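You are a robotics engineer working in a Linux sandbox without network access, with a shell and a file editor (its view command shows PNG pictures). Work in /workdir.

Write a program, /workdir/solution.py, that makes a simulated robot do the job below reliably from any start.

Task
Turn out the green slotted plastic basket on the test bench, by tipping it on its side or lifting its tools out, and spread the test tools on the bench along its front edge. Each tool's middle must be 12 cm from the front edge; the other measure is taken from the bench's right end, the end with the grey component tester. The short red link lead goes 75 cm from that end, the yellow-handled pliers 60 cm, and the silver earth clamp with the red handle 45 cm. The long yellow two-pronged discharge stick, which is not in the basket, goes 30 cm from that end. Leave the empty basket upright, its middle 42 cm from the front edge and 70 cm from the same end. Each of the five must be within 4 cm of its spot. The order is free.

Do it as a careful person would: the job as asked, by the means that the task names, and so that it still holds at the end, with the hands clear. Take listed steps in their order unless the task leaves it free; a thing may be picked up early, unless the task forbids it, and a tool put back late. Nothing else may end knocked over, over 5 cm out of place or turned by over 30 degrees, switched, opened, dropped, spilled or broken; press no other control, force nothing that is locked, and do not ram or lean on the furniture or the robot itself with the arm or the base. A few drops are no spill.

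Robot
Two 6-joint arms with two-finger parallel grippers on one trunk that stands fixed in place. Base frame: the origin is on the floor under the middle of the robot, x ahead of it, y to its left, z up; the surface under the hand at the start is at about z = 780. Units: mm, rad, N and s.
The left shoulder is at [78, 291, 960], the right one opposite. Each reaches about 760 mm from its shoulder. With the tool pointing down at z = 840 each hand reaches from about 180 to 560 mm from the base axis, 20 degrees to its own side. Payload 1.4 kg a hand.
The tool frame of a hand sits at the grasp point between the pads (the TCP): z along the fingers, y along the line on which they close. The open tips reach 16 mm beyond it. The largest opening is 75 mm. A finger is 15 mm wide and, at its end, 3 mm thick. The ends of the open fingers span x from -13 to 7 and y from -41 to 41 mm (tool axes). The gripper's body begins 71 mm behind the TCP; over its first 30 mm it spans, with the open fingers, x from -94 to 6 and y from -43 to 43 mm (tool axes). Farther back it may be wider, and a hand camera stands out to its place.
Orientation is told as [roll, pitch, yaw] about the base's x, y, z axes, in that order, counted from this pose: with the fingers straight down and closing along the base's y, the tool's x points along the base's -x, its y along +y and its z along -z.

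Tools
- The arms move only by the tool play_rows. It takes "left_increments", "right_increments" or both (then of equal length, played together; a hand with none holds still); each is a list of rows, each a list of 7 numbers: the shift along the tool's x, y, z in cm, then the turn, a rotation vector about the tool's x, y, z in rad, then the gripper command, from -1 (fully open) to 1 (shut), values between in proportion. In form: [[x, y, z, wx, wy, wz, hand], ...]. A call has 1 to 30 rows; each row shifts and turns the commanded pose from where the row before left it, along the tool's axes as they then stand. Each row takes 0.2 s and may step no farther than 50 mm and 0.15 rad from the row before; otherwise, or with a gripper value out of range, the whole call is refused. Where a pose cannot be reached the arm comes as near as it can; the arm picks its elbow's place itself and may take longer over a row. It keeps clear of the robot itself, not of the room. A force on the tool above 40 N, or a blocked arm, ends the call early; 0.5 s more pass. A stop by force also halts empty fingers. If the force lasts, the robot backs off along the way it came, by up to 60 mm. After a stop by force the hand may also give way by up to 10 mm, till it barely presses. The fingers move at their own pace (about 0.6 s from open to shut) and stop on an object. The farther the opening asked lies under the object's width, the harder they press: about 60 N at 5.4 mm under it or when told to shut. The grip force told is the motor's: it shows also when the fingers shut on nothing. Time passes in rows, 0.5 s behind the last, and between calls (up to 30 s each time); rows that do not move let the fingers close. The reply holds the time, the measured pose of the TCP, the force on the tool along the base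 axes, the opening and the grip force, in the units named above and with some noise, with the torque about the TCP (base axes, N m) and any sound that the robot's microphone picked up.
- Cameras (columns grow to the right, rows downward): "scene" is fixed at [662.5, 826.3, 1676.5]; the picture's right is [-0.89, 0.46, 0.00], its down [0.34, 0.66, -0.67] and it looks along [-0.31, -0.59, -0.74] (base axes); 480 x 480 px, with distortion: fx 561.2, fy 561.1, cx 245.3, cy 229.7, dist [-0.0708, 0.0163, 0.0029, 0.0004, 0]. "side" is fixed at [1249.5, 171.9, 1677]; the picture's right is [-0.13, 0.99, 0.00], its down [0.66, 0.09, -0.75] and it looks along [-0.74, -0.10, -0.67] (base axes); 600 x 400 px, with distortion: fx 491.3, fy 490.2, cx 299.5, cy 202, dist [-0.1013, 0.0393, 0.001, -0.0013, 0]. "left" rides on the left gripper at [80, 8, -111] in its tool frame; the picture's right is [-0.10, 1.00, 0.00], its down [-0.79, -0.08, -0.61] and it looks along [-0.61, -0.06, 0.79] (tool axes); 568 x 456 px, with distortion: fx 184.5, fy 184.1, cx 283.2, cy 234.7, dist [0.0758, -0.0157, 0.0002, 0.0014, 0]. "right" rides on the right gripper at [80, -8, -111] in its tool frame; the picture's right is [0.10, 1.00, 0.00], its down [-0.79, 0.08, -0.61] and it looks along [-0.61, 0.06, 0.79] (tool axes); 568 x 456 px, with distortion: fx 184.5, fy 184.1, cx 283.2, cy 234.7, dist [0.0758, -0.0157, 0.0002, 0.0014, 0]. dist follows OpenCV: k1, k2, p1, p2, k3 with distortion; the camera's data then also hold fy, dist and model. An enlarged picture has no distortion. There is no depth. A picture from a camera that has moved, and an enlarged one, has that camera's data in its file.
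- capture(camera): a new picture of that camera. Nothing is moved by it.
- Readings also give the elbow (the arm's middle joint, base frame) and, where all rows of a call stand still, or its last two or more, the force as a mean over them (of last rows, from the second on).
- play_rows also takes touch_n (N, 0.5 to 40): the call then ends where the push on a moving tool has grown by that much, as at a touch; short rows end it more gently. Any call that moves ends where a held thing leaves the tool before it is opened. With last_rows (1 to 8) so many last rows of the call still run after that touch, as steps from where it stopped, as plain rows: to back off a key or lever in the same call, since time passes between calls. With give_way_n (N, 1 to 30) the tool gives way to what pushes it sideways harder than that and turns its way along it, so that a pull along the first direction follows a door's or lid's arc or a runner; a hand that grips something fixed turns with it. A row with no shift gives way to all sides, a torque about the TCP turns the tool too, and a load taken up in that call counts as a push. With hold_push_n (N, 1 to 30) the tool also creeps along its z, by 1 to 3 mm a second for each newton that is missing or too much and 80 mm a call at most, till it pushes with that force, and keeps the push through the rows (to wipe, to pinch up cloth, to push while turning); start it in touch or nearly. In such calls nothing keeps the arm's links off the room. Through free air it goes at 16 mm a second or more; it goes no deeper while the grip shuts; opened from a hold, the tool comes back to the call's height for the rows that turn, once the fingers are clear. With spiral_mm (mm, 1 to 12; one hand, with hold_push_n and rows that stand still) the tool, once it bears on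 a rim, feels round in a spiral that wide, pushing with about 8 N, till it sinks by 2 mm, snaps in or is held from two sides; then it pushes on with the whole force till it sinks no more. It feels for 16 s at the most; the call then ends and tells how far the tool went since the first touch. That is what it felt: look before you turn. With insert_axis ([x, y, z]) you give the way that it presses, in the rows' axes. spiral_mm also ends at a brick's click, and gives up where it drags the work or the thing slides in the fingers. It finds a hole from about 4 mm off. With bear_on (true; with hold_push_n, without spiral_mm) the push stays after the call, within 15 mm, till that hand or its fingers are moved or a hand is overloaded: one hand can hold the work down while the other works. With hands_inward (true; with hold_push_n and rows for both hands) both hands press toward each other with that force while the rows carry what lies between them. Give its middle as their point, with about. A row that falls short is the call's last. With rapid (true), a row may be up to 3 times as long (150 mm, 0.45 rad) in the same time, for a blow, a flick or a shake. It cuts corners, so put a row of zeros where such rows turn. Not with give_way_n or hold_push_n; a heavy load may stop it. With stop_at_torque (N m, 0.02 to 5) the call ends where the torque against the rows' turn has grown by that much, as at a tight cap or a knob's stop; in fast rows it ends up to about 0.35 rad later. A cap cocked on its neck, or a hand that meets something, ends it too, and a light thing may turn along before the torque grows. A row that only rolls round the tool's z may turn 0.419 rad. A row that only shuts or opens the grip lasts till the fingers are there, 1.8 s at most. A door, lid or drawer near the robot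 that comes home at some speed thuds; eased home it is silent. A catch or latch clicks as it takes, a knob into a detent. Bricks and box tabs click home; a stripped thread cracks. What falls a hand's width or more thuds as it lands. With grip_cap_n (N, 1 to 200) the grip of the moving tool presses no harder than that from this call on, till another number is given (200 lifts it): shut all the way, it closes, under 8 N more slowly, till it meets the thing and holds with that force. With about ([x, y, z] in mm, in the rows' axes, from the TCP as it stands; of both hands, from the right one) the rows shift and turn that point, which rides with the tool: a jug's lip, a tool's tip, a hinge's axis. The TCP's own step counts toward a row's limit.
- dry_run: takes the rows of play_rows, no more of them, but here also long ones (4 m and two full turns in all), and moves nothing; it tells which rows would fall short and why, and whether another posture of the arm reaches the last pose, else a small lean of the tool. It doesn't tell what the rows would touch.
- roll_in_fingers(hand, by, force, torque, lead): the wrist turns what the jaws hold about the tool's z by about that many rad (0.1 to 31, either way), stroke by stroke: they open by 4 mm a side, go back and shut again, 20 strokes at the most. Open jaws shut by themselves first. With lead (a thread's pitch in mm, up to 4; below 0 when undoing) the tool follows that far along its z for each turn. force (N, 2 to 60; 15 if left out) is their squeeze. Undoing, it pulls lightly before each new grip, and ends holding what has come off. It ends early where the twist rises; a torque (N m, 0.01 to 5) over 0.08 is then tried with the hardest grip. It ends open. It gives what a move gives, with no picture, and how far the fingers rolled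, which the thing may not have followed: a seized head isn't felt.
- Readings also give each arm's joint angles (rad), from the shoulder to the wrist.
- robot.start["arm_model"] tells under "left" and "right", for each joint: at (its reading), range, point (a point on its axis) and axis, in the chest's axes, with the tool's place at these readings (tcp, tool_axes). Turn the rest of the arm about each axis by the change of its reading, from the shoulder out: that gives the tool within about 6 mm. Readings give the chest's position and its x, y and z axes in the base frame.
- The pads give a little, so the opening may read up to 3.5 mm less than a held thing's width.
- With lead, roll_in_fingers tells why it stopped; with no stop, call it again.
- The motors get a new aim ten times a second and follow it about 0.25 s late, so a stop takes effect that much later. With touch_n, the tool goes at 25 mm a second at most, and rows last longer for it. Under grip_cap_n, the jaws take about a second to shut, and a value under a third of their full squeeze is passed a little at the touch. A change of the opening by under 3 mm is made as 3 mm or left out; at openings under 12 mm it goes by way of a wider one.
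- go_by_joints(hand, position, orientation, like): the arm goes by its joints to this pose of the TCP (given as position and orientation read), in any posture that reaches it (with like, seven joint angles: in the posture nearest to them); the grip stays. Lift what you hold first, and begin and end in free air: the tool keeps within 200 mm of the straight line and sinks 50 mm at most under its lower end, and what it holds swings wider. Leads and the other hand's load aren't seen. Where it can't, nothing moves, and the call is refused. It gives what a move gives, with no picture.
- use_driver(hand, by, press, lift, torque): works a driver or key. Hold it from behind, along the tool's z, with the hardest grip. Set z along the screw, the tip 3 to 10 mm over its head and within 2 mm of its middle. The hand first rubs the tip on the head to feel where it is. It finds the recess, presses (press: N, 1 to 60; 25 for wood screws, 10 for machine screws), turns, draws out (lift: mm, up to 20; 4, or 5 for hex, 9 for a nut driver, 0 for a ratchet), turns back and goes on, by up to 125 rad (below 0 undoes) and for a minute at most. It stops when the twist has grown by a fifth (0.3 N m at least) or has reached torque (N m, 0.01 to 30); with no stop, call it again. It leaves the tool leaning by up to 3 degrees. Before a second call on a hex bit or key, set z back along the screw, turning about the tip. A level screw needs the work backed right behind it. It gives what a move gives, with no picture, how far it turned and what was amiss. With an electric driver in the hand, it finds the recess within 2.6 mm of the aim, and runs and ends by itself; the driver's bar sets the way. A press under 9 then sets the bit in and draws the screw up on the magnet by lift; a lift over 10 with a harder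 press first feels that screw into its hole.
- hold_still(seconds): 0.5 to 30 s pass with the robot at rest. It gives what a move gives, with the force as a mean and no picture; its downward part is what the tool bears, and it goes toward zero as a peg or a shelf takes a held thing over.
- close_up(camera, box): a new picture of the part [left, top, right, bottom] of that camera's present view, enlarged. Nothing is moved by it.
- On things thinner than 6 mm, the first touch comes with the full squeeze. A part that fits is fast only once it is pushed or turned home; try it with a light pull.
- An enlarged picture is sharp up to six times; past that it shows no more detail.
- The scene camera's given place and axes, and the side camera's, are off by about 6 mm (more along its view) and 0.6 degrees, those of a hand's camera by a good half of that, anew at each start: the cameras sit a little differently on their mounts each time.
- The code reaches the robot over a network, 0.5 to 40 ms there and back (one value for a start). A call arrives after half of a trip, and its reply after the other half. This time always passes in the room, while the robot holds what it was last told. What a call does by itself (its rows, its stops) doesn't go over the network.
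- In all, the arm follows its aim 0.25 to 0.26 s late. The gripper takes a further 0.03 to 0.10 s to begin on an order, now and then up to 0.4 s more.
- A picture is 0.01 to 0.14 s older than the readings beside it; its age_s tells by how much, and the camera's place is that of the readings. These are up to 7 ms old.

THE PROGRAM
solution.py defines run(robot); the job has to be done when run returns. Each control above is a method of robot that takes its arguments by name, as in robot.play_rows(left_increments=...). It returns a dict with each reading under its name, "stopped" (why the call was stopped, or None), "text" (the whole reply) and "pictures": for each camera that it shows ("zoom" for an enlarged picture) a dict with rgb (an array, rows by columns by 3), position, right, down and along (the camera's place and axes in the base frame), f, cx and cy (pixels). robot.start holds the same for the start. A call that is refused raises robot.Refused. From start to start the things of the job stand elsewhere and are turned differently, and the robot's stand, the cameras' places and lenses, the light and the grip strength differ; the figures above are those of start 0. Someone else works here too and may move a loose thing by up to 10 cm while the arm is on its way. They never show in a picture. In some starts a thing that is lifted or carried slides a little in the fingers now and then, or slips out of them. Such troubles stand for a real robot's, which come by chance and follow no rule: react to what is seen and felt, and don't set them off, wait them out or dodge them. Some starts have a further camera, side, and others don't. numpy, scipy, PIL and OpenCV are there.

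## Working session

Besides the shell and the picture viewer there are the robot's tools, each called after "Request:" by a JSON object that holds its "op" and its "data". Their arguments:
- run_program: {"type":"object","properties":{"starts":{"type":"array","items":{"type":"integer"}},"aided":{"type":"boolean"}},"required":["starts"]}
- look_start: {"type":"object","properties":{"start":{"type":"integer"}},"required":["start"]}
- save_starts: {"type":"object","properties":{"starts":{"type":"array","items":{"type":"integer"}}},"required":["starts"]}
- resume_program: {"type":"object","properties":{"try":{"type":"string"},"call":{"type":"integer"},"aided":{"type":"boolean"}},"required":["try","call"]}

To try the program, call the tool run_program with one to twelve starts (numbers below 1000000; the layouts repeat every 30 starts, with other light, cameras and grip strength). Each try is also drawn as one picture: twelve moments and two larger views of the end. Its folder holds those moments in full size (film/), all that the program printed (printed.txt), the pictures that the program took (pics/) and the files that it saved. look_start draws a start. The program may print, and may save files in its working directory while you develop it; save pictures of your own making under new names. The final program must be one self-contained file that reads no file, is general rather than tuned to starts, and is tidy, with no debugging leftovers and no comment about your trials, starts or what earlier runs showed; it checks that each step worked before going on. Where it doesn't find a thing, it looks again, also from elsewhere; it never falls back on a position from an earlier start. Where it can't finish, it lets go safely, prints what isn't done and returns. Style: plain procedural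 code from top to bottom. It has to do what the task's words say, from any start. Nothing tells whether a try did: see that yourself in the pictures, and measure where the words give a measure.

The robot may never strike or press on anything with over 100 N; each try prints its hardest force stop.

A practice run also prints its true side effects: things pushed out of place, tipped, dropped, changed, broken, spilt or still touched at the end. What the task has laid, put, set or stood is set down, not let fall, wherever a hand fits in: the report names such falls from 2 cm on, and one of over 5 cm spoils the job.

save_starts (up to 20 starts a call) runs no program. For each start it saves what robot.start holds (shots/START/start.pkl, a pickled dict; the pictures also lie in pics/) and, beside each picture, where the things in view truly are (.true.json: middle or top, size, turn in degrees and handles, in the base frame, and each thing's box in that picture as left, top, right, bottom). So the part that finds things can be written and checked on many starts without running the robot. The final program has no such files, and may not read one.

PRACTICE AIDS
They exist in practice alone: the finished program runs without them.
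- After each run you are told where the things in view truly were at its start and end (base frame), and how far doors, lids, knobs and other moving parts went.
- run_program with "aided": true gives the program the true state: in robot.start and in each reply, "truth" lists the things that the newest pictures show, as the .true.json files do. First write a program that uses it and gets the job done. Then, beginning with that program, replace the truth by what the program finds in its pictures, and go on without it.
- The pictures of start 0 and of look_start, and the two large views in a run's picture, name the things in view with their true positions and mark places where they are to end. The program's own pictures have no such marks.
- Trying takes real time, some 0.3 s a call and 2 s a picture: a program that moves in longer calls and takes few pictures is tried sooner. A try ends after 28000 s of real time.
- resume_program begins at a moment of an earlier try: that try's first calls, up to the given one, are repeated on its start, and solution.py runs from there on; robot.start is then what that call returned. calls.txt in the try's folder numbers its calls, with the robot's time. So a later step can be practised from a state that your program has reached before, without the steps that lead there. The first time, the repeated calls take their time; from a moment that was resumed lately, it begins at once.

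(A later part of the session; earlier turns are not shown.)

Request:
{"op": "run_program", "data": {"starts": [0,3,11,14], "aided": true}}

```text
start 0: the program ran to its end; ended at 248 s after 174 calls; force stops 0; side effects: none; picture: runs/006_start0/film.png
truly, at the start (base frame, mm): link lead middle [503.0, 119.0, 814.0], turned -2.0 degrees; test bench front strip top [330.0, 60.0, 780.0], turned -90.0 degrees; pliers middle [512.0, 117.0, 791.0], turned -90.0 degrees; earth clamp middle [460.0, 118.0, 794.0], turned -90.0 degrees; discharge stick middle [466.0, -221.0, 792.0], turned -94.0 degrees; mesh basket middle [500.0, 118.0, 810.0], turned -90.0 degrees; test bench top [620.0, 0.0, 780.0], turned -90.0 degrees; earth clamp jaw middle [460.0, 118.0, 809.0], turned to -0.0 degrees (shut 0.0, open 17.0); fuse middle [590.0, -102.0, 787.0], turned -80.0 degrees; fuse middle [585.0, -182.0, 787.0], turned -98.0 degrees; relay middle [600.0, -282.0, 791.0], turned -90.0 degrees
truly, at the end (base frame, mm): link lead middle [328.0, 248.0, 788.0], turned 36.0 degrees; test bench front strip top [330.0, 60.0, 780.0], turned -90.0 degrees; pliers middle [323.0, 112.0, 788.0], turned -178.0 degrees; earth clamp middle [328.0, -48.0, 791.0], turned 4.0 degrees; discharge stick middle [323.0, -208.0, 792.0], turned -1.0 degrees; mesh basket middle [638.0, 187.0, 810.0], turned -86.0 degrees; test bench top [620.0, 0.0, 780.0], turned -90.0 degrees; terminal block middle [290.0, 650.0, 792.0], turned -65.0 degrees; test probe middle [304.0, 824.0, 787.0], turned -85.0 degrees; test probe middle [364.0, 824.0, 787.0], turned -85.0 degrees; scope probe middle [468.0, 745.0, 787.0], turned -82.0 degrees
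truly, parts that move: earth clamp jaw turns from 0 (shut) to 17 (open) degrees: -0 at the start, -0 to -0 on the way, -0 at the end; component tester test button slides from 0 (shut) to 4 (open) mm: -0 at the start, -0 to -0 on the way, -0 at the end
Done: the discharge stick lies 8 mm from its spot.
Done: the link lead lies 1 mm from its spot.
Done: the earth clamp lies 8 mm from its spot.
Done: the pliers lies 8 mm from its spot.
Done: the basket lies 16 mm from its spot.

start 3: the program ran to its end; ended at 646 s after 378 calls; force stops 0; side effects: none; picture: runs/006_start3/film.png
truly, at the start (base frame, mm): link lead middle [484.0, 151.0, 814.0], turned -2.0 degrees; test bench front strip top [280.0, 60.0, 780.0], turned -90.0 degrees; pliers middle [493.0, 149.0, 791.0], turned -90.0 degrees; earth clamp middle [441.0, 150.0, 794.0], turned -90.0 degrees; discharge stick middle [417.0, -87.0, 792.0], turned -102.0 degrees; mesh basket middle [481.0, 150.0, 810.0], turned -90.0 degrees; test bench top [570.0, 0.0, 780.0], turned -90.0 degrees; earth clamp jaw middle [441.0, 150.0, 809.0], turned to -0.0 degrees (shut 0.0, open 17.0); fuse middle [571.0, -70.0, 787.0], turned -80.0 degrees; fuse middle [566.0, -150.0, 787.0], turned -98.0 degrees; relay middle [581.0, -250.0, 791.0], turned -90.0 degrees; transistor module middle [651.0, -90.0, 794.0], turned -90.0 degrees
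truly, at the end (base frame, mm): link lead middle [275.0, 254.0, 788.0], turned -123.0 degrees; test bench front strip top [280.0, 60.0, 780.0], turned -90.0 degrees; pliers middle [274.0, 105.0, 788.0], turned -121.0 degrees; earth clamp middle [281.0, -56.0, 791.0], turned 179.0 degrees; discharge stick middle [273.0, -199.0, 792.0], turned 47.0 degrees; mesh basket middle [570.0, 195.0, 810.0], turned -94.0 degrees; test bench top [570.0, 0.0, 780.0], turned -90.0 degrees; terminal block middle [240.0, 650.0, 792.0], turned -65.0 degrees; test probe middle [255.0, 824.0, 787.0], turned -85.0 degrees; test probe middle [315.0, 824.0, 787.0], turned -85.0 degrees; scope probe middle [418.0, 744.0, 787.0], turned -82.0 degrees
truly, parts that move: earth clamp jaw turns from 0 (shut) to 17 (open) degrees: -0 at the start, -0 to -0 on the way, -0 at the end; component tester test button slides from 0 (shut) to 4 (open) mm: -0 at the start, -0 to -0 on the way, -0 at the end
SEARCH discharge stick True
  take#29 discharge stick FAILED opening 62.1 at (419 -74 847 | 76 -0 0) wanted (419 -73 796 | 435 0 0)
   !! call 118 stopped in row 4 (left hand): the held thing left the tool; the commanded pose is now the measured one ['stopped in row 4 (left hand): the held thing left 
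SEARCH pliers False
SEARCH pliers False
SEARCH earth clamp True
SEARCH pliers False
SEARCH earth clamp True
SEARCH earth clamp True
Done: the discharge stick lies 6 mm from its spot.
Done: the link lead lies 6 mm from its spot.
Done: the earth clamp lies 11 mm from its spot.
Done: the pliers lies 11 mm from its spot.
Done: the basket lies 7 mm from its spot.

start 11: the program ran to its end; ended at 398 s after 259 calls; force stops 0; side effects: none; picture: runs/006_start11/film.png
truly, at the start (base frame, mm): link lead middle [503.0, 279.0, 814.0], turned -2.0 degrees; test bench front strip top [330.0, 60.0, 780.0], turned -90.0 degrees; pliers middle [512.0, 277.0, 791.0], turned -90.0 degrees; earth clamp middle [460.0, 278.0, 794.0], turned -90.0 degrees; discharge stick middle [659.0, 251.0, 792.0], turned 53.0 degrees; mesh basket middle [500.0, 278.0, 810.0], turned -90.0 degrees; test bench top [620.0, 0.0, 780.0], turned -90.0 degrees; earth clamp jaw middle [460.0, 278.0, 809.0], turned to -0.0 degrees (shut 0.0, open 17.0); fuse middle [585.0, -22.0, 787.0], turned -98.0 degrees; fuse middle [590.0, 58.0, 787.0], turned -80.0 degrees; relay middle [600.0, -122.0, 791.0], turned -90.0 degrees; bridge rectifier middle [660.0, -62.0, 790.0], turned -80.0 degrees; terminal block middle [290.0, 650.0, 792.0], turned -65.0 degrees
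truly, at the end (base frame, mm): link lead middle [326.0, 244.0, 788.0], turned 3.0 degrees; test bench front strip top [330.0, 60.0, 780.0], turned -90.0 degrees; pliers middle [327.0, 113.0, 788.0], turned -176.0 degrees; earth clamp middle [327.0, -45.0, 791.0], turned -177.0 degrees; discharge stick middle [323.0, -194.0, 792.0], turned -118.0 degrees; mesh basket middle [631.0, 204.0, 810.0], turned -87.0 degrees; test bench top [620.0, 0.0, 780.0], turned -90.0 degrees; terminal block middle [290.0, 650.0, 792.0], turned -65.0 degrees; test probe middle [305.0, 824.0, 787.0], turned -85.0 degrees; test probe middle [365.0, 824.0, 787.0], turned -85.0 degrees; scope probe middle [468.0, 744.0, 787.0], turned -82.0 degrees
truly, parts that move: earth clamp jaw turns from 0 (shut) to 17 (open) degrees: -0 at the start, -0 to -0 on the way, -0 at the end
  take#26 discharge stick FAILED opening 50.2 at (612 197 834 | 51 -34 -5) wanted (638 219 795 | 411 -34 -6)
  take#40 discharge stick FAILED opening 50.2 at (616 199 832 | 50 -34 -5) wanted (640 221 795 | 411 -34 -6)
  take#54 discharge stick FAILED opening 50.2 at (613 197 832 | 50 -34 -5) wanted (639 220 795 | 411 -34 -6)
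  take#161 discharge stick FAILED opening 50.2 at (608 192 834 | 50 -34 -5) wanted (634 214 795 | 411 -34 -6)
  take#181 discharge stick FAILED opening 61.9 at (639 220 813 | 50 -25 -12) wanted (640 221 795 | 50 -26 -11)
Done: the discharge stick lies 16 mm from its spot.
Done: the link lead lies 8 mm from its spot.
Done: the earth clamp lies 12 mm from its spot.
Done: the pliers lies 14 mm from its spot.
Done: the basket lies 7 mm from its spot.

start 14: the program ran to its end; ended at 1066 s after 742 calls; force stops 0; side effects: fuse b was pushed out of place; picture: runs/006_start14/film.png
truly, at the start (base frame, mm): link lead middle [546.0, 151.0, 814.0], turned -2.0 degrees; test bench front strip top [330.0, 60.0, 780.0], turned -90.0 degrees; pliers middle [555.0, 149.0, 791.0], turned -90.0 degrees; earth clamp middle [503.0, 150.0, 794.0], turned -90.0 degrees; discharge stick middle [591.0, -184.0, 792.0], turned -91.0 degrees; mesh basket middle [543.0, 150.0, 810.0], turned -90.0 degrees; test bench top [620.0, 0.0, 780.0], turned -90.0 degrees; earth clamp jaw middle [503.0, 150.0, 809.0], turned to -0.0 degrees (shut 0.0, open 17.0); fuse middle [633.0, -70.0, 787.0], turned -80.0 degrees; fuse middle [628.0, -150.0, 787.0], turned -98.0 degrees
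truly, at the end (base frame, mm): link lead middle [304.0, 267.0, 788.0], turned 179.0 degrees; test bench front strip top [330.0, 60.0, 780.0], turned -90.0 degrees; pliers middle [322.0, 96.0, 788.0], turned 178.0 degrees; earth clamp middle [507.0, 150.0, 794.0], turned -88.0 degrees; discharge stick middle [301.0, -192.0, 792.0], turned 179.0 degrees; mesh basket middle [540.0, 150.0, 810.0], turned -90.0 degrees; test bench top [620.0, 0.0, 780.0], turned -90.0 degrees; terminal block middle [290.0, 650.0, 792.0], turned -65.0 degrees; test probe middle [305.0, 824.0, 787.0], turned -85.0 degrees; test probe middle [365.0, 824.0, 787.0], turned -85.0 degrees; scope probe middle [468.0, 744.0, 787.0], turned -82.0 degrees
truly, parts that move: earth clamp jaw turns from 0 (shut) to 17 (open) degrees: -0 at the start, -0 to -0 on the way, -0 at the end; component tester test button slides from 0 (shut) to 4 (open) mm: -0 at the start, -0 to -0 on the way, -0 at the end
   !! call 166 stopped in row 4 (left hand): the held thing left the tool; the commanded pose is now the measured one ['stopped in row 4 (left hand): the held thing left 
  deliver#167 link lead FAILED
   !! call 176 None ['left hand out of reach, approached as far as the arm can: row 2 (row 2: joint 6 at its end (1 is at the shoulder); short by 4.0 mm and 0.0 rad)']
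   !! call 321 None ['left hand out of reach, approached as far as the arm can: row 7 (row 7: joint 4 at its end (1 is at the shoulder); short by 14.0 mm and 0.0 rad)']
  deliver#337 earth clamp FAILED
  take#351 earth clamp FAILED opening 51.0 at (519 135 874 | -87 -11 -3) wanted (511 126 813 | 274 -8 -9)
  take#362 earth clamp FAILED opening 43.1 at (523 122 877 | 94 2 5) wanted (512 121 816 | 454 1 10)
  take#536 earth clamp FAILED opening 51.0 at (519 134 873 | -87 -11 -3) wanted (511 126 814 | 274 -8 -9)
  take#547 earth clamp FAILED opening 43.1 at (523 120 878 | 94 2 5) wanted (513 120 816 | 454 1 10)
  take#558 earth clamp FAILED opening 43.1 at (523 122 875 | 94 2 5) wanted (512 120 816 | 454 1 10)
  take#633 earth clamp FAILED opening 51.0 at (519 134 872 | -87 -11 -3) wanted (511 126 813 | 274 -8 -9)
  take#647 earth clamp FAILED opening 51.0 at (520 133 872 | -87 -11 -2) wanted (511 125 814 | 274 -8 -9)
  take#658 basket FAILED opening 42.0 at (526 248 880 | 1 -13 0) wanted (538 249 822 | 361 -13 0)
  take#669 basket FAILED opening 42.0 at (527 248 882 | 1 -14 0) wanted (538 249 822 | 361 -13 0)
  take#680 basket FAILED opening 42.0 at (527 246 884 | 1 -14 0) wanted (538 248 822 | 361 -13 0)
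  take#691 basket FAILED opening 42.0 at (527 248 883 | 1 -14 0) wanted (538 249 823 | 361 -13 0)
  take#702 basket FAILED opening 42.0 at (525 248 882 | 1 -13 0) wanted (538 248 822 | 361 -13 0)
  take#713 basket FAILED opening 42.0 at (523 247 879 | 1 -13 0) wanted (537 249 823 | 361 -13 0)
  take#724 basket FAILED opening 42.0 at (527 246 883 | 1 -14 0) wanted (538 248 822 | 361 -13 0)
  take#735 basket FAILED opening 42.0 at (526 247 882 | 1 -14 0) wanted (538 249 823 | 361 -13 0)
Done: the discharge stick lies 16 mm from its spot.
Done: the link lead lies 32 mm from its spot.
Not done: the earth clamp is still in the basket.
Done: the pliers lies 8 mm from its spot.
Not done: the basket lies 85 mm from its spot.
```

```bash
cd /workdir && head -n 330 runs/006_start14/log.txt | cut -c1-170 | awk 'NR<=130'
```

```text
mounts {'scene': array([0., 0., 0.]), 'side': array([0., 0., 0.]), 'left': array([-2.26,  2.6 , -1.94]), 'right': array([-0.23,  2.36, -0.  ])}
     go#1 left (130 557 989 | 75 0 0) lag [ 0.3 -2.8 -0.9] F [-1.0, -2.9, -1.4] open 75.0
     go#2 right (129 -559 990 | -75 -0 0) lag [-0.6  1.2  0.3] F [0.9, 0.6, 0.0] open 75.0
    find#3 basket full ('(528 164 780 | -90 0 0)', array([-0.  , -0.  , -0.01])) true ([543.0, 150.0, 810.0], -90.0, 0)
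    find#4 basket zoom ('(536 144 780 | 90 0 0)', array([-0.02, -0.  , -0.02])) true ([543.0, 150.0, 810.0], -90.0, 0)
    find#5 basket full ('(543 148 780 | 89 0 0)', array([-0.,  0.,  0.])) true ([543.0, 150.0, 810.0], -90.0, 0)
    find#6 basket zoom ('(543 149 780 | 90 0 0)', array([-0.  ,  0.  ,  0.01])) true ([543.0, 150.0, 810.0], -90.0, 0)
     go#7 left (536 145 930 | -18 -18 -0) lag [ 0.   1.7 -4.9] F [-3.2, 1.0, -1.6] open 75.0
    find#8 basket near ('(544 154 780 | -89 0 0)', array([-0.  , -0.07,  5.04])) true ([543.0, 150.0, 810.0], -90.0, 0)
    find#8 earth clamp near ('(503 152 794 | 271 0 0)', 0.71) true ([503.0, 150.0, 794.0], -90.0, 0)
    find#8 pliers near ('(565 152 791 | 273 0 0)', 0.77) true ([555.0, 149.0, 791.0], -90.0, 1)
    find#8 link lead near ('(547 154 814 | -2 11 0)', 0.65) true ([546.0, 151.0, 814.0], -2.0, 15)
    find#8 discharge stick near ('(487 190 818 | 153 19 0)', -0.35) true ([591.0, -184.0, 792.0], -91.0, 0)
     go#9 left (132 562 990 | 75 -0 0) lag [ 1.7  2.2 -0.5] F [1.6, 2.0, 0.1] open 75.0
    find#10 basket full ('(528 164 780 | -90 0 0)', array([-0.  , -0.  , -0.01])) true ([543.0, 150.0, 810.0], -90.0, 0)
    find#11 basket zoom ('(536 144 780 | 90 0 0)', array([-0.02, -0.  , -0.02])) true ([543.0, 150.0, 810.0], -90.0, 0)
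    find#12 basket full ('(543 149 780 | 89 0 0)', array([-0.,  0.,  0.])) true ([543.0, 150.0, 810.0], -90.0, 0)
    find#13 basket zoom ('(543 149 780 | 90 0 0)', array([-0.  ,  0.  ,  0.01])) true ([543.0, 150.0, 810.0], -90.0, 0)
aligned ['scene', 'side'] {'scene': array([ 7.56, 10.34,  0.  ]), 'side': array([0.89, 4.97, 0.  ]), 'left': array([-2.26,  2.6 , -1.94]), 'right': array([-0.23,  2.36, -
spots {'discharge stick': array([ 303.73, -183.41]), 'link lead': array([300.36, 266.61]), 'earth clamp': array([302.61, -33.4 ]), 'pliers': array([301.48, 116.61]), 'bas
    find#15 basket full ('(536 174 780 | -90 0 0)', array([-0.  , -0.  , -0.01])) true ([543.0, 150.0, 810.0], -90.0, 0)
    find#16 basket zoom ('(544 154 780 | 90 0 0)', array([-0.02, -0.  , -0.02])) true ([543.0, 150.0, 810.0], -90.0, 0)
    find#16 discharge stick full ('(585 -160 792 | 269 0 0)', 0.69) true ([591.0, -184.0, 792.0], -91.0, 0)
    find#17 discharge stick zoom ('(584 -161 792 | 270 0 0)', 0.35) true ([591.0, -184.0, 792.0], -91.0, 0)
    find#18 discharge stick full ('(593 -178 792 | 269 0 0)', 0.69) true ([591.0, -184.0, 792.0], -91.0, 0)
    find#19 discharge stick zoom ('(593 -179 792 | 269 0 0)', 0.5) true ([591.0, -184.0, 792.0], -91.0, 0)
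survey #19 t=24 ['basket', 'discharge stick'] clutter 372 {'discharge stick': 289, 'link lead': 9999, 'earth clamp': 9999, 'pliers': 9999, 'basket': 83}
  plan discharge stick ('right', 'grasp', '(592 -170 796 | 269 9 6)', 'open', np.float64(62.0), 'cost 2.6 total 2.6', 'thing', '(304 -183 792 | 0 0 0)', 'release', '(295 
     go#20 right (593 -180 926 | -91 2 14) lag [ 0.  -1.2  6.2] F [-8.9, -1.6, -1.8] open 75.0
    find#21 discharge stick near ('(586 -180 792 | 270 0 0)', 0.69) true ([591.0, -184.0, 792.0], -91.0, 0)
  plan discharge stick ('right', 'grasp', '(585 -170 796 | 270 0 6)', 'open', np.float64(62.0), 'cost 2.4 total 2.4', 'thing', '(304 -183 792 | 0 0 0)', 'release', '(294 
     go#22 right (578 -171 873 | -90 0 6) lag [-0.3 -1.3  5.1] F [-1.1, -0.3, 1.0] open 61.9
     go#23 right (581 -170 849 | -90 0 6) lag [ 0.8 -1.3  6.8] F [0.5, 0.6, 1.2] open 61.9
    find#24 discharge stick near ('(591 -180 792 | 270 0 0)', 0.63) true ([591.0, -184.0, 792.0], -91.0, 0)
     go#25 right (586 -169 833 | -90 0 6) lag [ 0.9 -0.6  3.9] F [-9.4, -1.4, 0.5] open 61.9
     go#26 right (589 -169 830 | -89 0 7) lag [2.9 0.2 8.7] F [1.7, -0.1, 2.3] open 61.9
     go#27 right (586 -171 819 | -89 -0 5) lag [ 1.8 -1.1  5. ] F [-6.8, -0.8, 1.0] open 61.9
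     go#28 right (587 -169 808 | -90 -0 6) lag [ 0.3 -0.8  2.9] F [2.3, -0.5, 0.7] open 61.9
     go#29 right (588 -169 801 | -90 -0 5) lag [-0.7  0.1  4.4] F [-9.4, -1.3, 1.9] open 61.9
     go#30 right (592 -169 801 | -90 0 6) lag [ 3.5 -0.3  9.3] F [-8.7, -2.3, 2.3] open 61.9
     go#31 right (594 -168 801 | -90 0 7) lag [ 5.2  0.6 14.1] F [1.9, 0.4, 3.7] open 61.9
     go#32 right (591 -168 802 | -90 0 6) lag [2.2 0.3 1.8] F [4.0, 1.0, -0.3] open 61.9
  lower#32 to 782 touched True (591 -168 802 | -90 0 6)
     go#33 right (590 -169 802 | -90 0 6) lag [ 0.9 -0.2  1.5] F [-0.6, -0.3, 0.2] open 23.5
  take#33 discharge stick OK opening 23.5 at (590 -169 802 | -90 0 6) wanted (590 -170 796 | 270 0 6)
  way z [835, 835, 835, 825, 825, 825, 825, 825, 825, 825, 825, 825, 825, 825, 825, 825, 825, 825, 825, 825, 825, 825, 825, 825, 825, 825, 826] 0.5s
     go#34 right (587 -170 824 | -90 0 7) lag [ -2.7  -0.6 -11.7] F [6.4, 1.5, -1.7] open 23.5
     go#35 right (294 -184 823 | -1 1 -0) lag [ 0.1 -0.4 -3. ] F [4.2, 0.4, -2.0] open 23.5
     go#36 right (295 -183 817 | 0 -1 0) lag [1.6 0.4 0.4] F [-1.2, -1.0, 1.2] open 23.5
     go#37 right (296 -182 813 | 1 -1 0) lag [1.9 0.7 1.3] F [-1.0, -1.2, 0.7] open 23.5
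     go#38 right (296 -182 812 | 1 -1 0) lag [1.8 0.8 4.7] F [0.4, -1.3, 2.6] open 23.5
     go#39 right (296 -182 806 | 1 -1 0) lag [2.1 1.3 3.5] F [-0.7, -0.2, 3.3] open 23.2
     go#40 right (296 -182 805 | 1 -1 0) lag [2.2 1.5 8.1] F [-0.6, -0.5, 7.0] open 23.2
     go#41 right (296 -182 805 | 1 -1 0) lag [ 2.3  1.5 13. ] F [-0.8, -0.8, 11.1] open 23.2
     go#42 right (296 -181 805 | 1 -1 0) lag [2.2 1.6 1.2] F [1.0, 0.1, 1.1] open 23.2
  lower#42 to 771 touched True (296 -181 805 | 1 -1 0)
     go#43 right (296 -181 805 | 1 -1 0) lag [2.1 1.7 1.1] F [1.3, -0.3, 1.7] open 46.2
  deliver#43 discharge stick OK
     go#44 right (293 -183 916 | 1 0 0) lag [-0.8 -0.1 -4.5] F [-1.3, -0.4, -3.1] open 46.2
     go#45 right (129 -560 988 | -75 -0 0) lag [-0.6  0.4 -1.5] F [0.9, 0.7, -0.8] open 75.0
    find#46 basket full ('(536 174 780 | -90 0 0)', array([-0.  , -0.  , -0.01])) true ([543.0, 150.0, 810.0], -90.0, 0)
    find#47 basket zoom ('(544 154 780 | 90 0 0)', array([-0.02, -0.  , -0.02])) true ([543.0, 150.0, 810.0], -90.0, 0)
    find#47 discharge stick full ('(286 -158 792 | -1 0 0)', 0.75) true ([312.0, -177.0, 792.0], -1.0, 0)
    find#48 discharge stick zoom ('(286 -158 792 | -1 0 0)', 0.72) true ([312.0, -177.0, 792.0], -1.0, 0)
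survey #48 t=68 ['basket', 'discharge stick'] clutter 382 {'discharge stick': 31, 'link lead': 9999, 'earth clamp': 9999, 'pliers': 9999, 'basket': 83}
  plan discharge stick ('right', 'grasp', '(276 -158 796 | -1 0 0)', 'open', np.float64(62.0), 'cost 2.1 total 2.1', 'thing', '(304 -183 792 | 0 0 0)', 'release', '(294 -
     go#49 right (286 -157 920 | -0 0 0) lag [ 0.1  1.  -0.3] F [3.2, 1.4, 1.5] open 75.0
    find#50 discharge stick near ('(302 -187 792 | 1 0 0)', 0.76) true ([312.0, -177.0, 792.0], -1.0, 0)
  plan discharge stick ('right', 'grasp', '(292 -187 796 | 1 0 0)', 'open', np.float64(62.0), 'cost 1.7 total 1.7', 'thing', '(304 -183 792 | 0 0 0)', 'release', '(294 -1
     go#51 right (293 -184 871 | 1 -0 0) lag [0.5 2.6 3. ] F [0.1, 1.1, 0.8] open 61.9
     go#52 right (292 -188 847 | 1 0 0) lag [0.7 1.5 2.4] F [-3.3, 0.0, 1.1] open 61.9
    find#53 discharge stick near ('(306 -184 792 | 0 0 0)', 0.78) true ([312.0, -177.0, 792.0], -1.0, 0)
     go#54 right (297 -185 836 | 1 0 -0) lag [1.5 0.6 2.5] F [0.0, 0.2, 2.6] open 61.9
     go#55 right (296 -185 825 | 0 0 0) lag [2.1 0.4 2.5] F [-0.7, 0.5, 2.9] open 61.9
     go#56 right (296 -184 823 | 0 0 0) lag [2.6 0.3 2.2] F [0.1, -0.8, 2.2] open 61.9
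     go#57 right (296 -184 810 | -0 -0 -0) lag [2.2 0.4 2.2] F [1.2, -0.8, 0.4] open 61.9
     go#58 right (295 -184 800 | -0 0 -0) lag [1.6 0.3 2.3] F [1.2, 0.9, 0.4] open 61.9
     go#59 right (296 -184 797 | -0 0 -0) lag [2.5 0.7 3.9] F [-0.8, -0.5, 5.0] open 61.9
     go#60 right (296 -184 797 | -0 0 -0) lag [2.6 0.6 8.9] F [-0.2, -0.5, 7.3] open 61.9
     go#61 right (296 -184 797 | -0 0 -0) lag [ 2.6  0.6 13.8] F [-0.6, -1.1, 11.2] open 61.9
     go#62 right (296 -185 797 | -0 0 0) lag [2.8 0.1 1.1] F [3.3, 1.6, 2.0] open 61.9
  lower#62 to 782 touched True (296 -185 797 | -0 0 0)
     go#63 right (296 -185 796 | -0 0 -0) lag [ 2.2 -0.5  0.6] F [0.8, 0.2, 1.3] open 23.2
  take#63 discharge stick OK opening 23.2 at (296 -185 796 | -0 0 -0) wanted (296 -184 796 | 0 0 0)
  way z [826, 826] 0.0s
     go#64 right (293 -186 820 | 0 1 -1) lag [-2.9 -2.  -5.9] F [0.1, -0.2, -3.4] open 23.2
     go#65 right (293 -186 822 | 0 1 -0) lag [-1.  -2.3 -4.2] F [1.7, -0.5, -2.1] open 23.2
     go#66 right (296 -182 817 | 0 -1 0) lag [ 0.7 -0.8 -0.8] F [2.3, 2.1, 0.4] open 23.2
     go#67 right (296 -181 815 | 0 -1 1) lag [1.6 0.2 1.4] F [0.3, -1.2, 1.4] open 23.2
     go#68 right (296 -181 810 | 0 -1 1) lag [1.6 0.2 1.4] F [0.6, 1.1, 0.8] open 23.2
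     go#69 right (296 -181 805 | 0 -1 1) lag [ 1.3 -0.1  1.7] F [-0.7, -0.6, 0.5] open 23.2
     go#70 right (296 -181 799 | 0 -1 1) lag [1.7 0.1 1.1] F [-0.7, 0.4, 1.9] open 23.2
     go#71 right (297 -181 797 | 0 -1 1) lag [1.8 0.4 4. ] F [0.4, 0.0, 3.8] open 23.2
     go#72 right (295 -180 796 | 0 -1 1) lag [0.6 0.9 8.2] F [0.0, -1.1, 8.2] open 23.2
     go#73 right (296 -180 796 | 0 -1 1) lag [ 0.7  0.7 13.2] F [-0.3, -0.6, 11.5] open 23.2
     go#74 right (295 -180 797 | 0 -1 1) lag [0.5 1.1 1.2] F [4.1, 1.8, 1.5] open 23.2
  lower#74 to 771 touched True (295 -180 797 | 0 -1 1)
     go#75 right (297 -176 797 | -0 -1 2) lag [1.9 5.2 1.4] F [0.8, 0.9, 1.8] open 46.2
  deliver#75 discharge stick OK
     go#76 right (292 -181 916 | 0 0 1) lag [-2.8  0.5 -4.2] F [-2.4, -1.0, -2.5] open 46.2
     go#77 right (128 -558 988 | -75 -0 0) lag [-1.6  1.7 -1.6] F [-0.9, 3.2, -1.3] open 75.0
    find#78 basket full ('(536 174 780 | -90 0 0)', array([-0.  , -0.  , -0.01])) true ([543.0, 150.0, 810.0], -90.0, 0)
    find#79 basket zoom ('(544 154 780 | 90 0 0)', array([-0.02, -0.  , -0.02])) true ([543.0, 150.0, 810.0], -90.0, 0)
    find#79 discharge stick full ('(285 -156 792 | -1 0 0)', 0.75) true ([311.0, -175.0, 792.0], -1.0, 0)
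    find#80 discharge stick zoom ('(293 -156 792 | 359 0 0)', 0.78) true ([311.0, -175.0, 792.0], -1.0, 0)
survey #80 t=102 ['basket', 'discharge stick'] clutter 390 {'discharge stick': 29, 'link lead': 9999, 'earth clamp': 9999, 'pliers': 9999, 'basket': 83}
  plan discharge stick ('right', 'grasp', '(283 -156 796 | 359 0 0)', 'open', np.float64(62.0), 'cost 2.1 total 2.1', 'thing', '(304 -183 792 | 0 0 0)', 'release', '(294 
     go#81 right (294 -155 922 | -1 0 0) lag [0.7 1.3 2.5] F [-0.9, -0.6, 0.9] open 75.0
    find#82 discharge stick near ('(230 -185 792 | 180 0 0)', 0.78) true ([311.0, -175.0, 792.0], -1.0, 0)
  plan discharge stick ('right', 'grasp', '(240 -185 796 | 360 0 0)', 'open', np.float64(62.0), 'cost 1.7 total 1.7', 'thing', '(304 -183 792 | 180 0 0)', 'release', '(31
     go#83 right (234 -184 920 | 0 -0 0) lag [ 3.7  1.4 -0.2] F [1.4, 0.4, 1.0] open 75.0
    find#84 discharge stick near ('(300 -184 792 | -0 0 0)', 0.7) true ([311.0, -175.0, 792.0], -1.0, 0)
  plan discharge stick ('right', 'grasp', '(290 -184 796 | -0 0 0)', 'open', np.float64(62.0), 'cost 1.7 total 1.7', 'thing', '(304 -183 792 | 0 0 0)', 'release', '(294 -
     go#85 right (297 -184 920 | -0 0 0) lag [-3.3  0.4 -0.3] F [-3.2, 0.0, -0.7] open 75.0
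    find#86 discharge stick near ('(301 -185 792 | -0 0 0)', 0.78) true ([311.0, -175.0, 792.0], -1.0, 0)
  plan discharge stick ('right', 'grasp', '(291 -185 796 | -0 0 0)', 'open', np.float64(62.0), 'cost 1.7 total 1.7', 'thing', '(304 -183 792 | 0 0 0)', 'release', '(294 -
     go#87 right (292 -184 871 | -0 -0 0) lag [1.6 0.5 3.1] F [1.1, 0.1, 2.2] open 61.9
     go#88 right (291 -184 849 | -1 -0 0) lag [1.8 1.  3.8] F [0.2, -0.3, 1.5] open 61.9
    find#89 discharge stick near ('(303 -181 792 | -0 0 0)', 0.76) true ([311.0, -175.0, 792.0], -1.0, 0)
     go#90 right (294 -182 836 | -0 -0 0) lag [2.5 0.7 3.7] F [0.4, -1.2, 1.0] open 61.9
     go#91 right (293 -182 824 | -0 0 0) lag [1.8 0.4 2.7] F [-2.5, -1.6, 1.1] open 61.9
     go#92 right (293 -181 822 | -0 0 -0) lag [1.3 0.6 2.1] F [-0.8, -1.3, 1.1] open 61.9
     go#93 right (294 -181 811 | 0 -0 0) lag [1.5 1.  2.8] F [0.4, -1.6, 2.0] open 61.9
     go#94 right (294 -181 800 | -0 0 -0) lag [2.  1.6 2.6] F [0.5, 0.2, 1.8] open 61.9
     go#95 right (293 -181 797 | -0 0 0) lag [1.6 0.9 4.5] F [-0.2, 0.5, 2.7] open 61.9
     go#96 right (293 -181 797 | -0 0 -0) lag [1.4 1.1 9.4] F [-0.8, -0.8, 9.8] open 61.9
     go#97 right (293 -181 797 | -0 0 -0) lag [ 1.6  0.9 14.4] F [-2.9, -1.3, 11.8] open 61.9
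     go#98 right (293 -181 797 | -0 0 -0) lag [1.5 0.9 1.2] F [-0.6, -1.5, 1.8] open 61.9
  lower#98 to 782 touched True (293 -181 797 | -0 0 -0)
     go#99 right (292 -182 797 | -0 0 -0) lag [0.4 0.4 1.4] F [0.5, -0.7, 2.1] open 23.2
```

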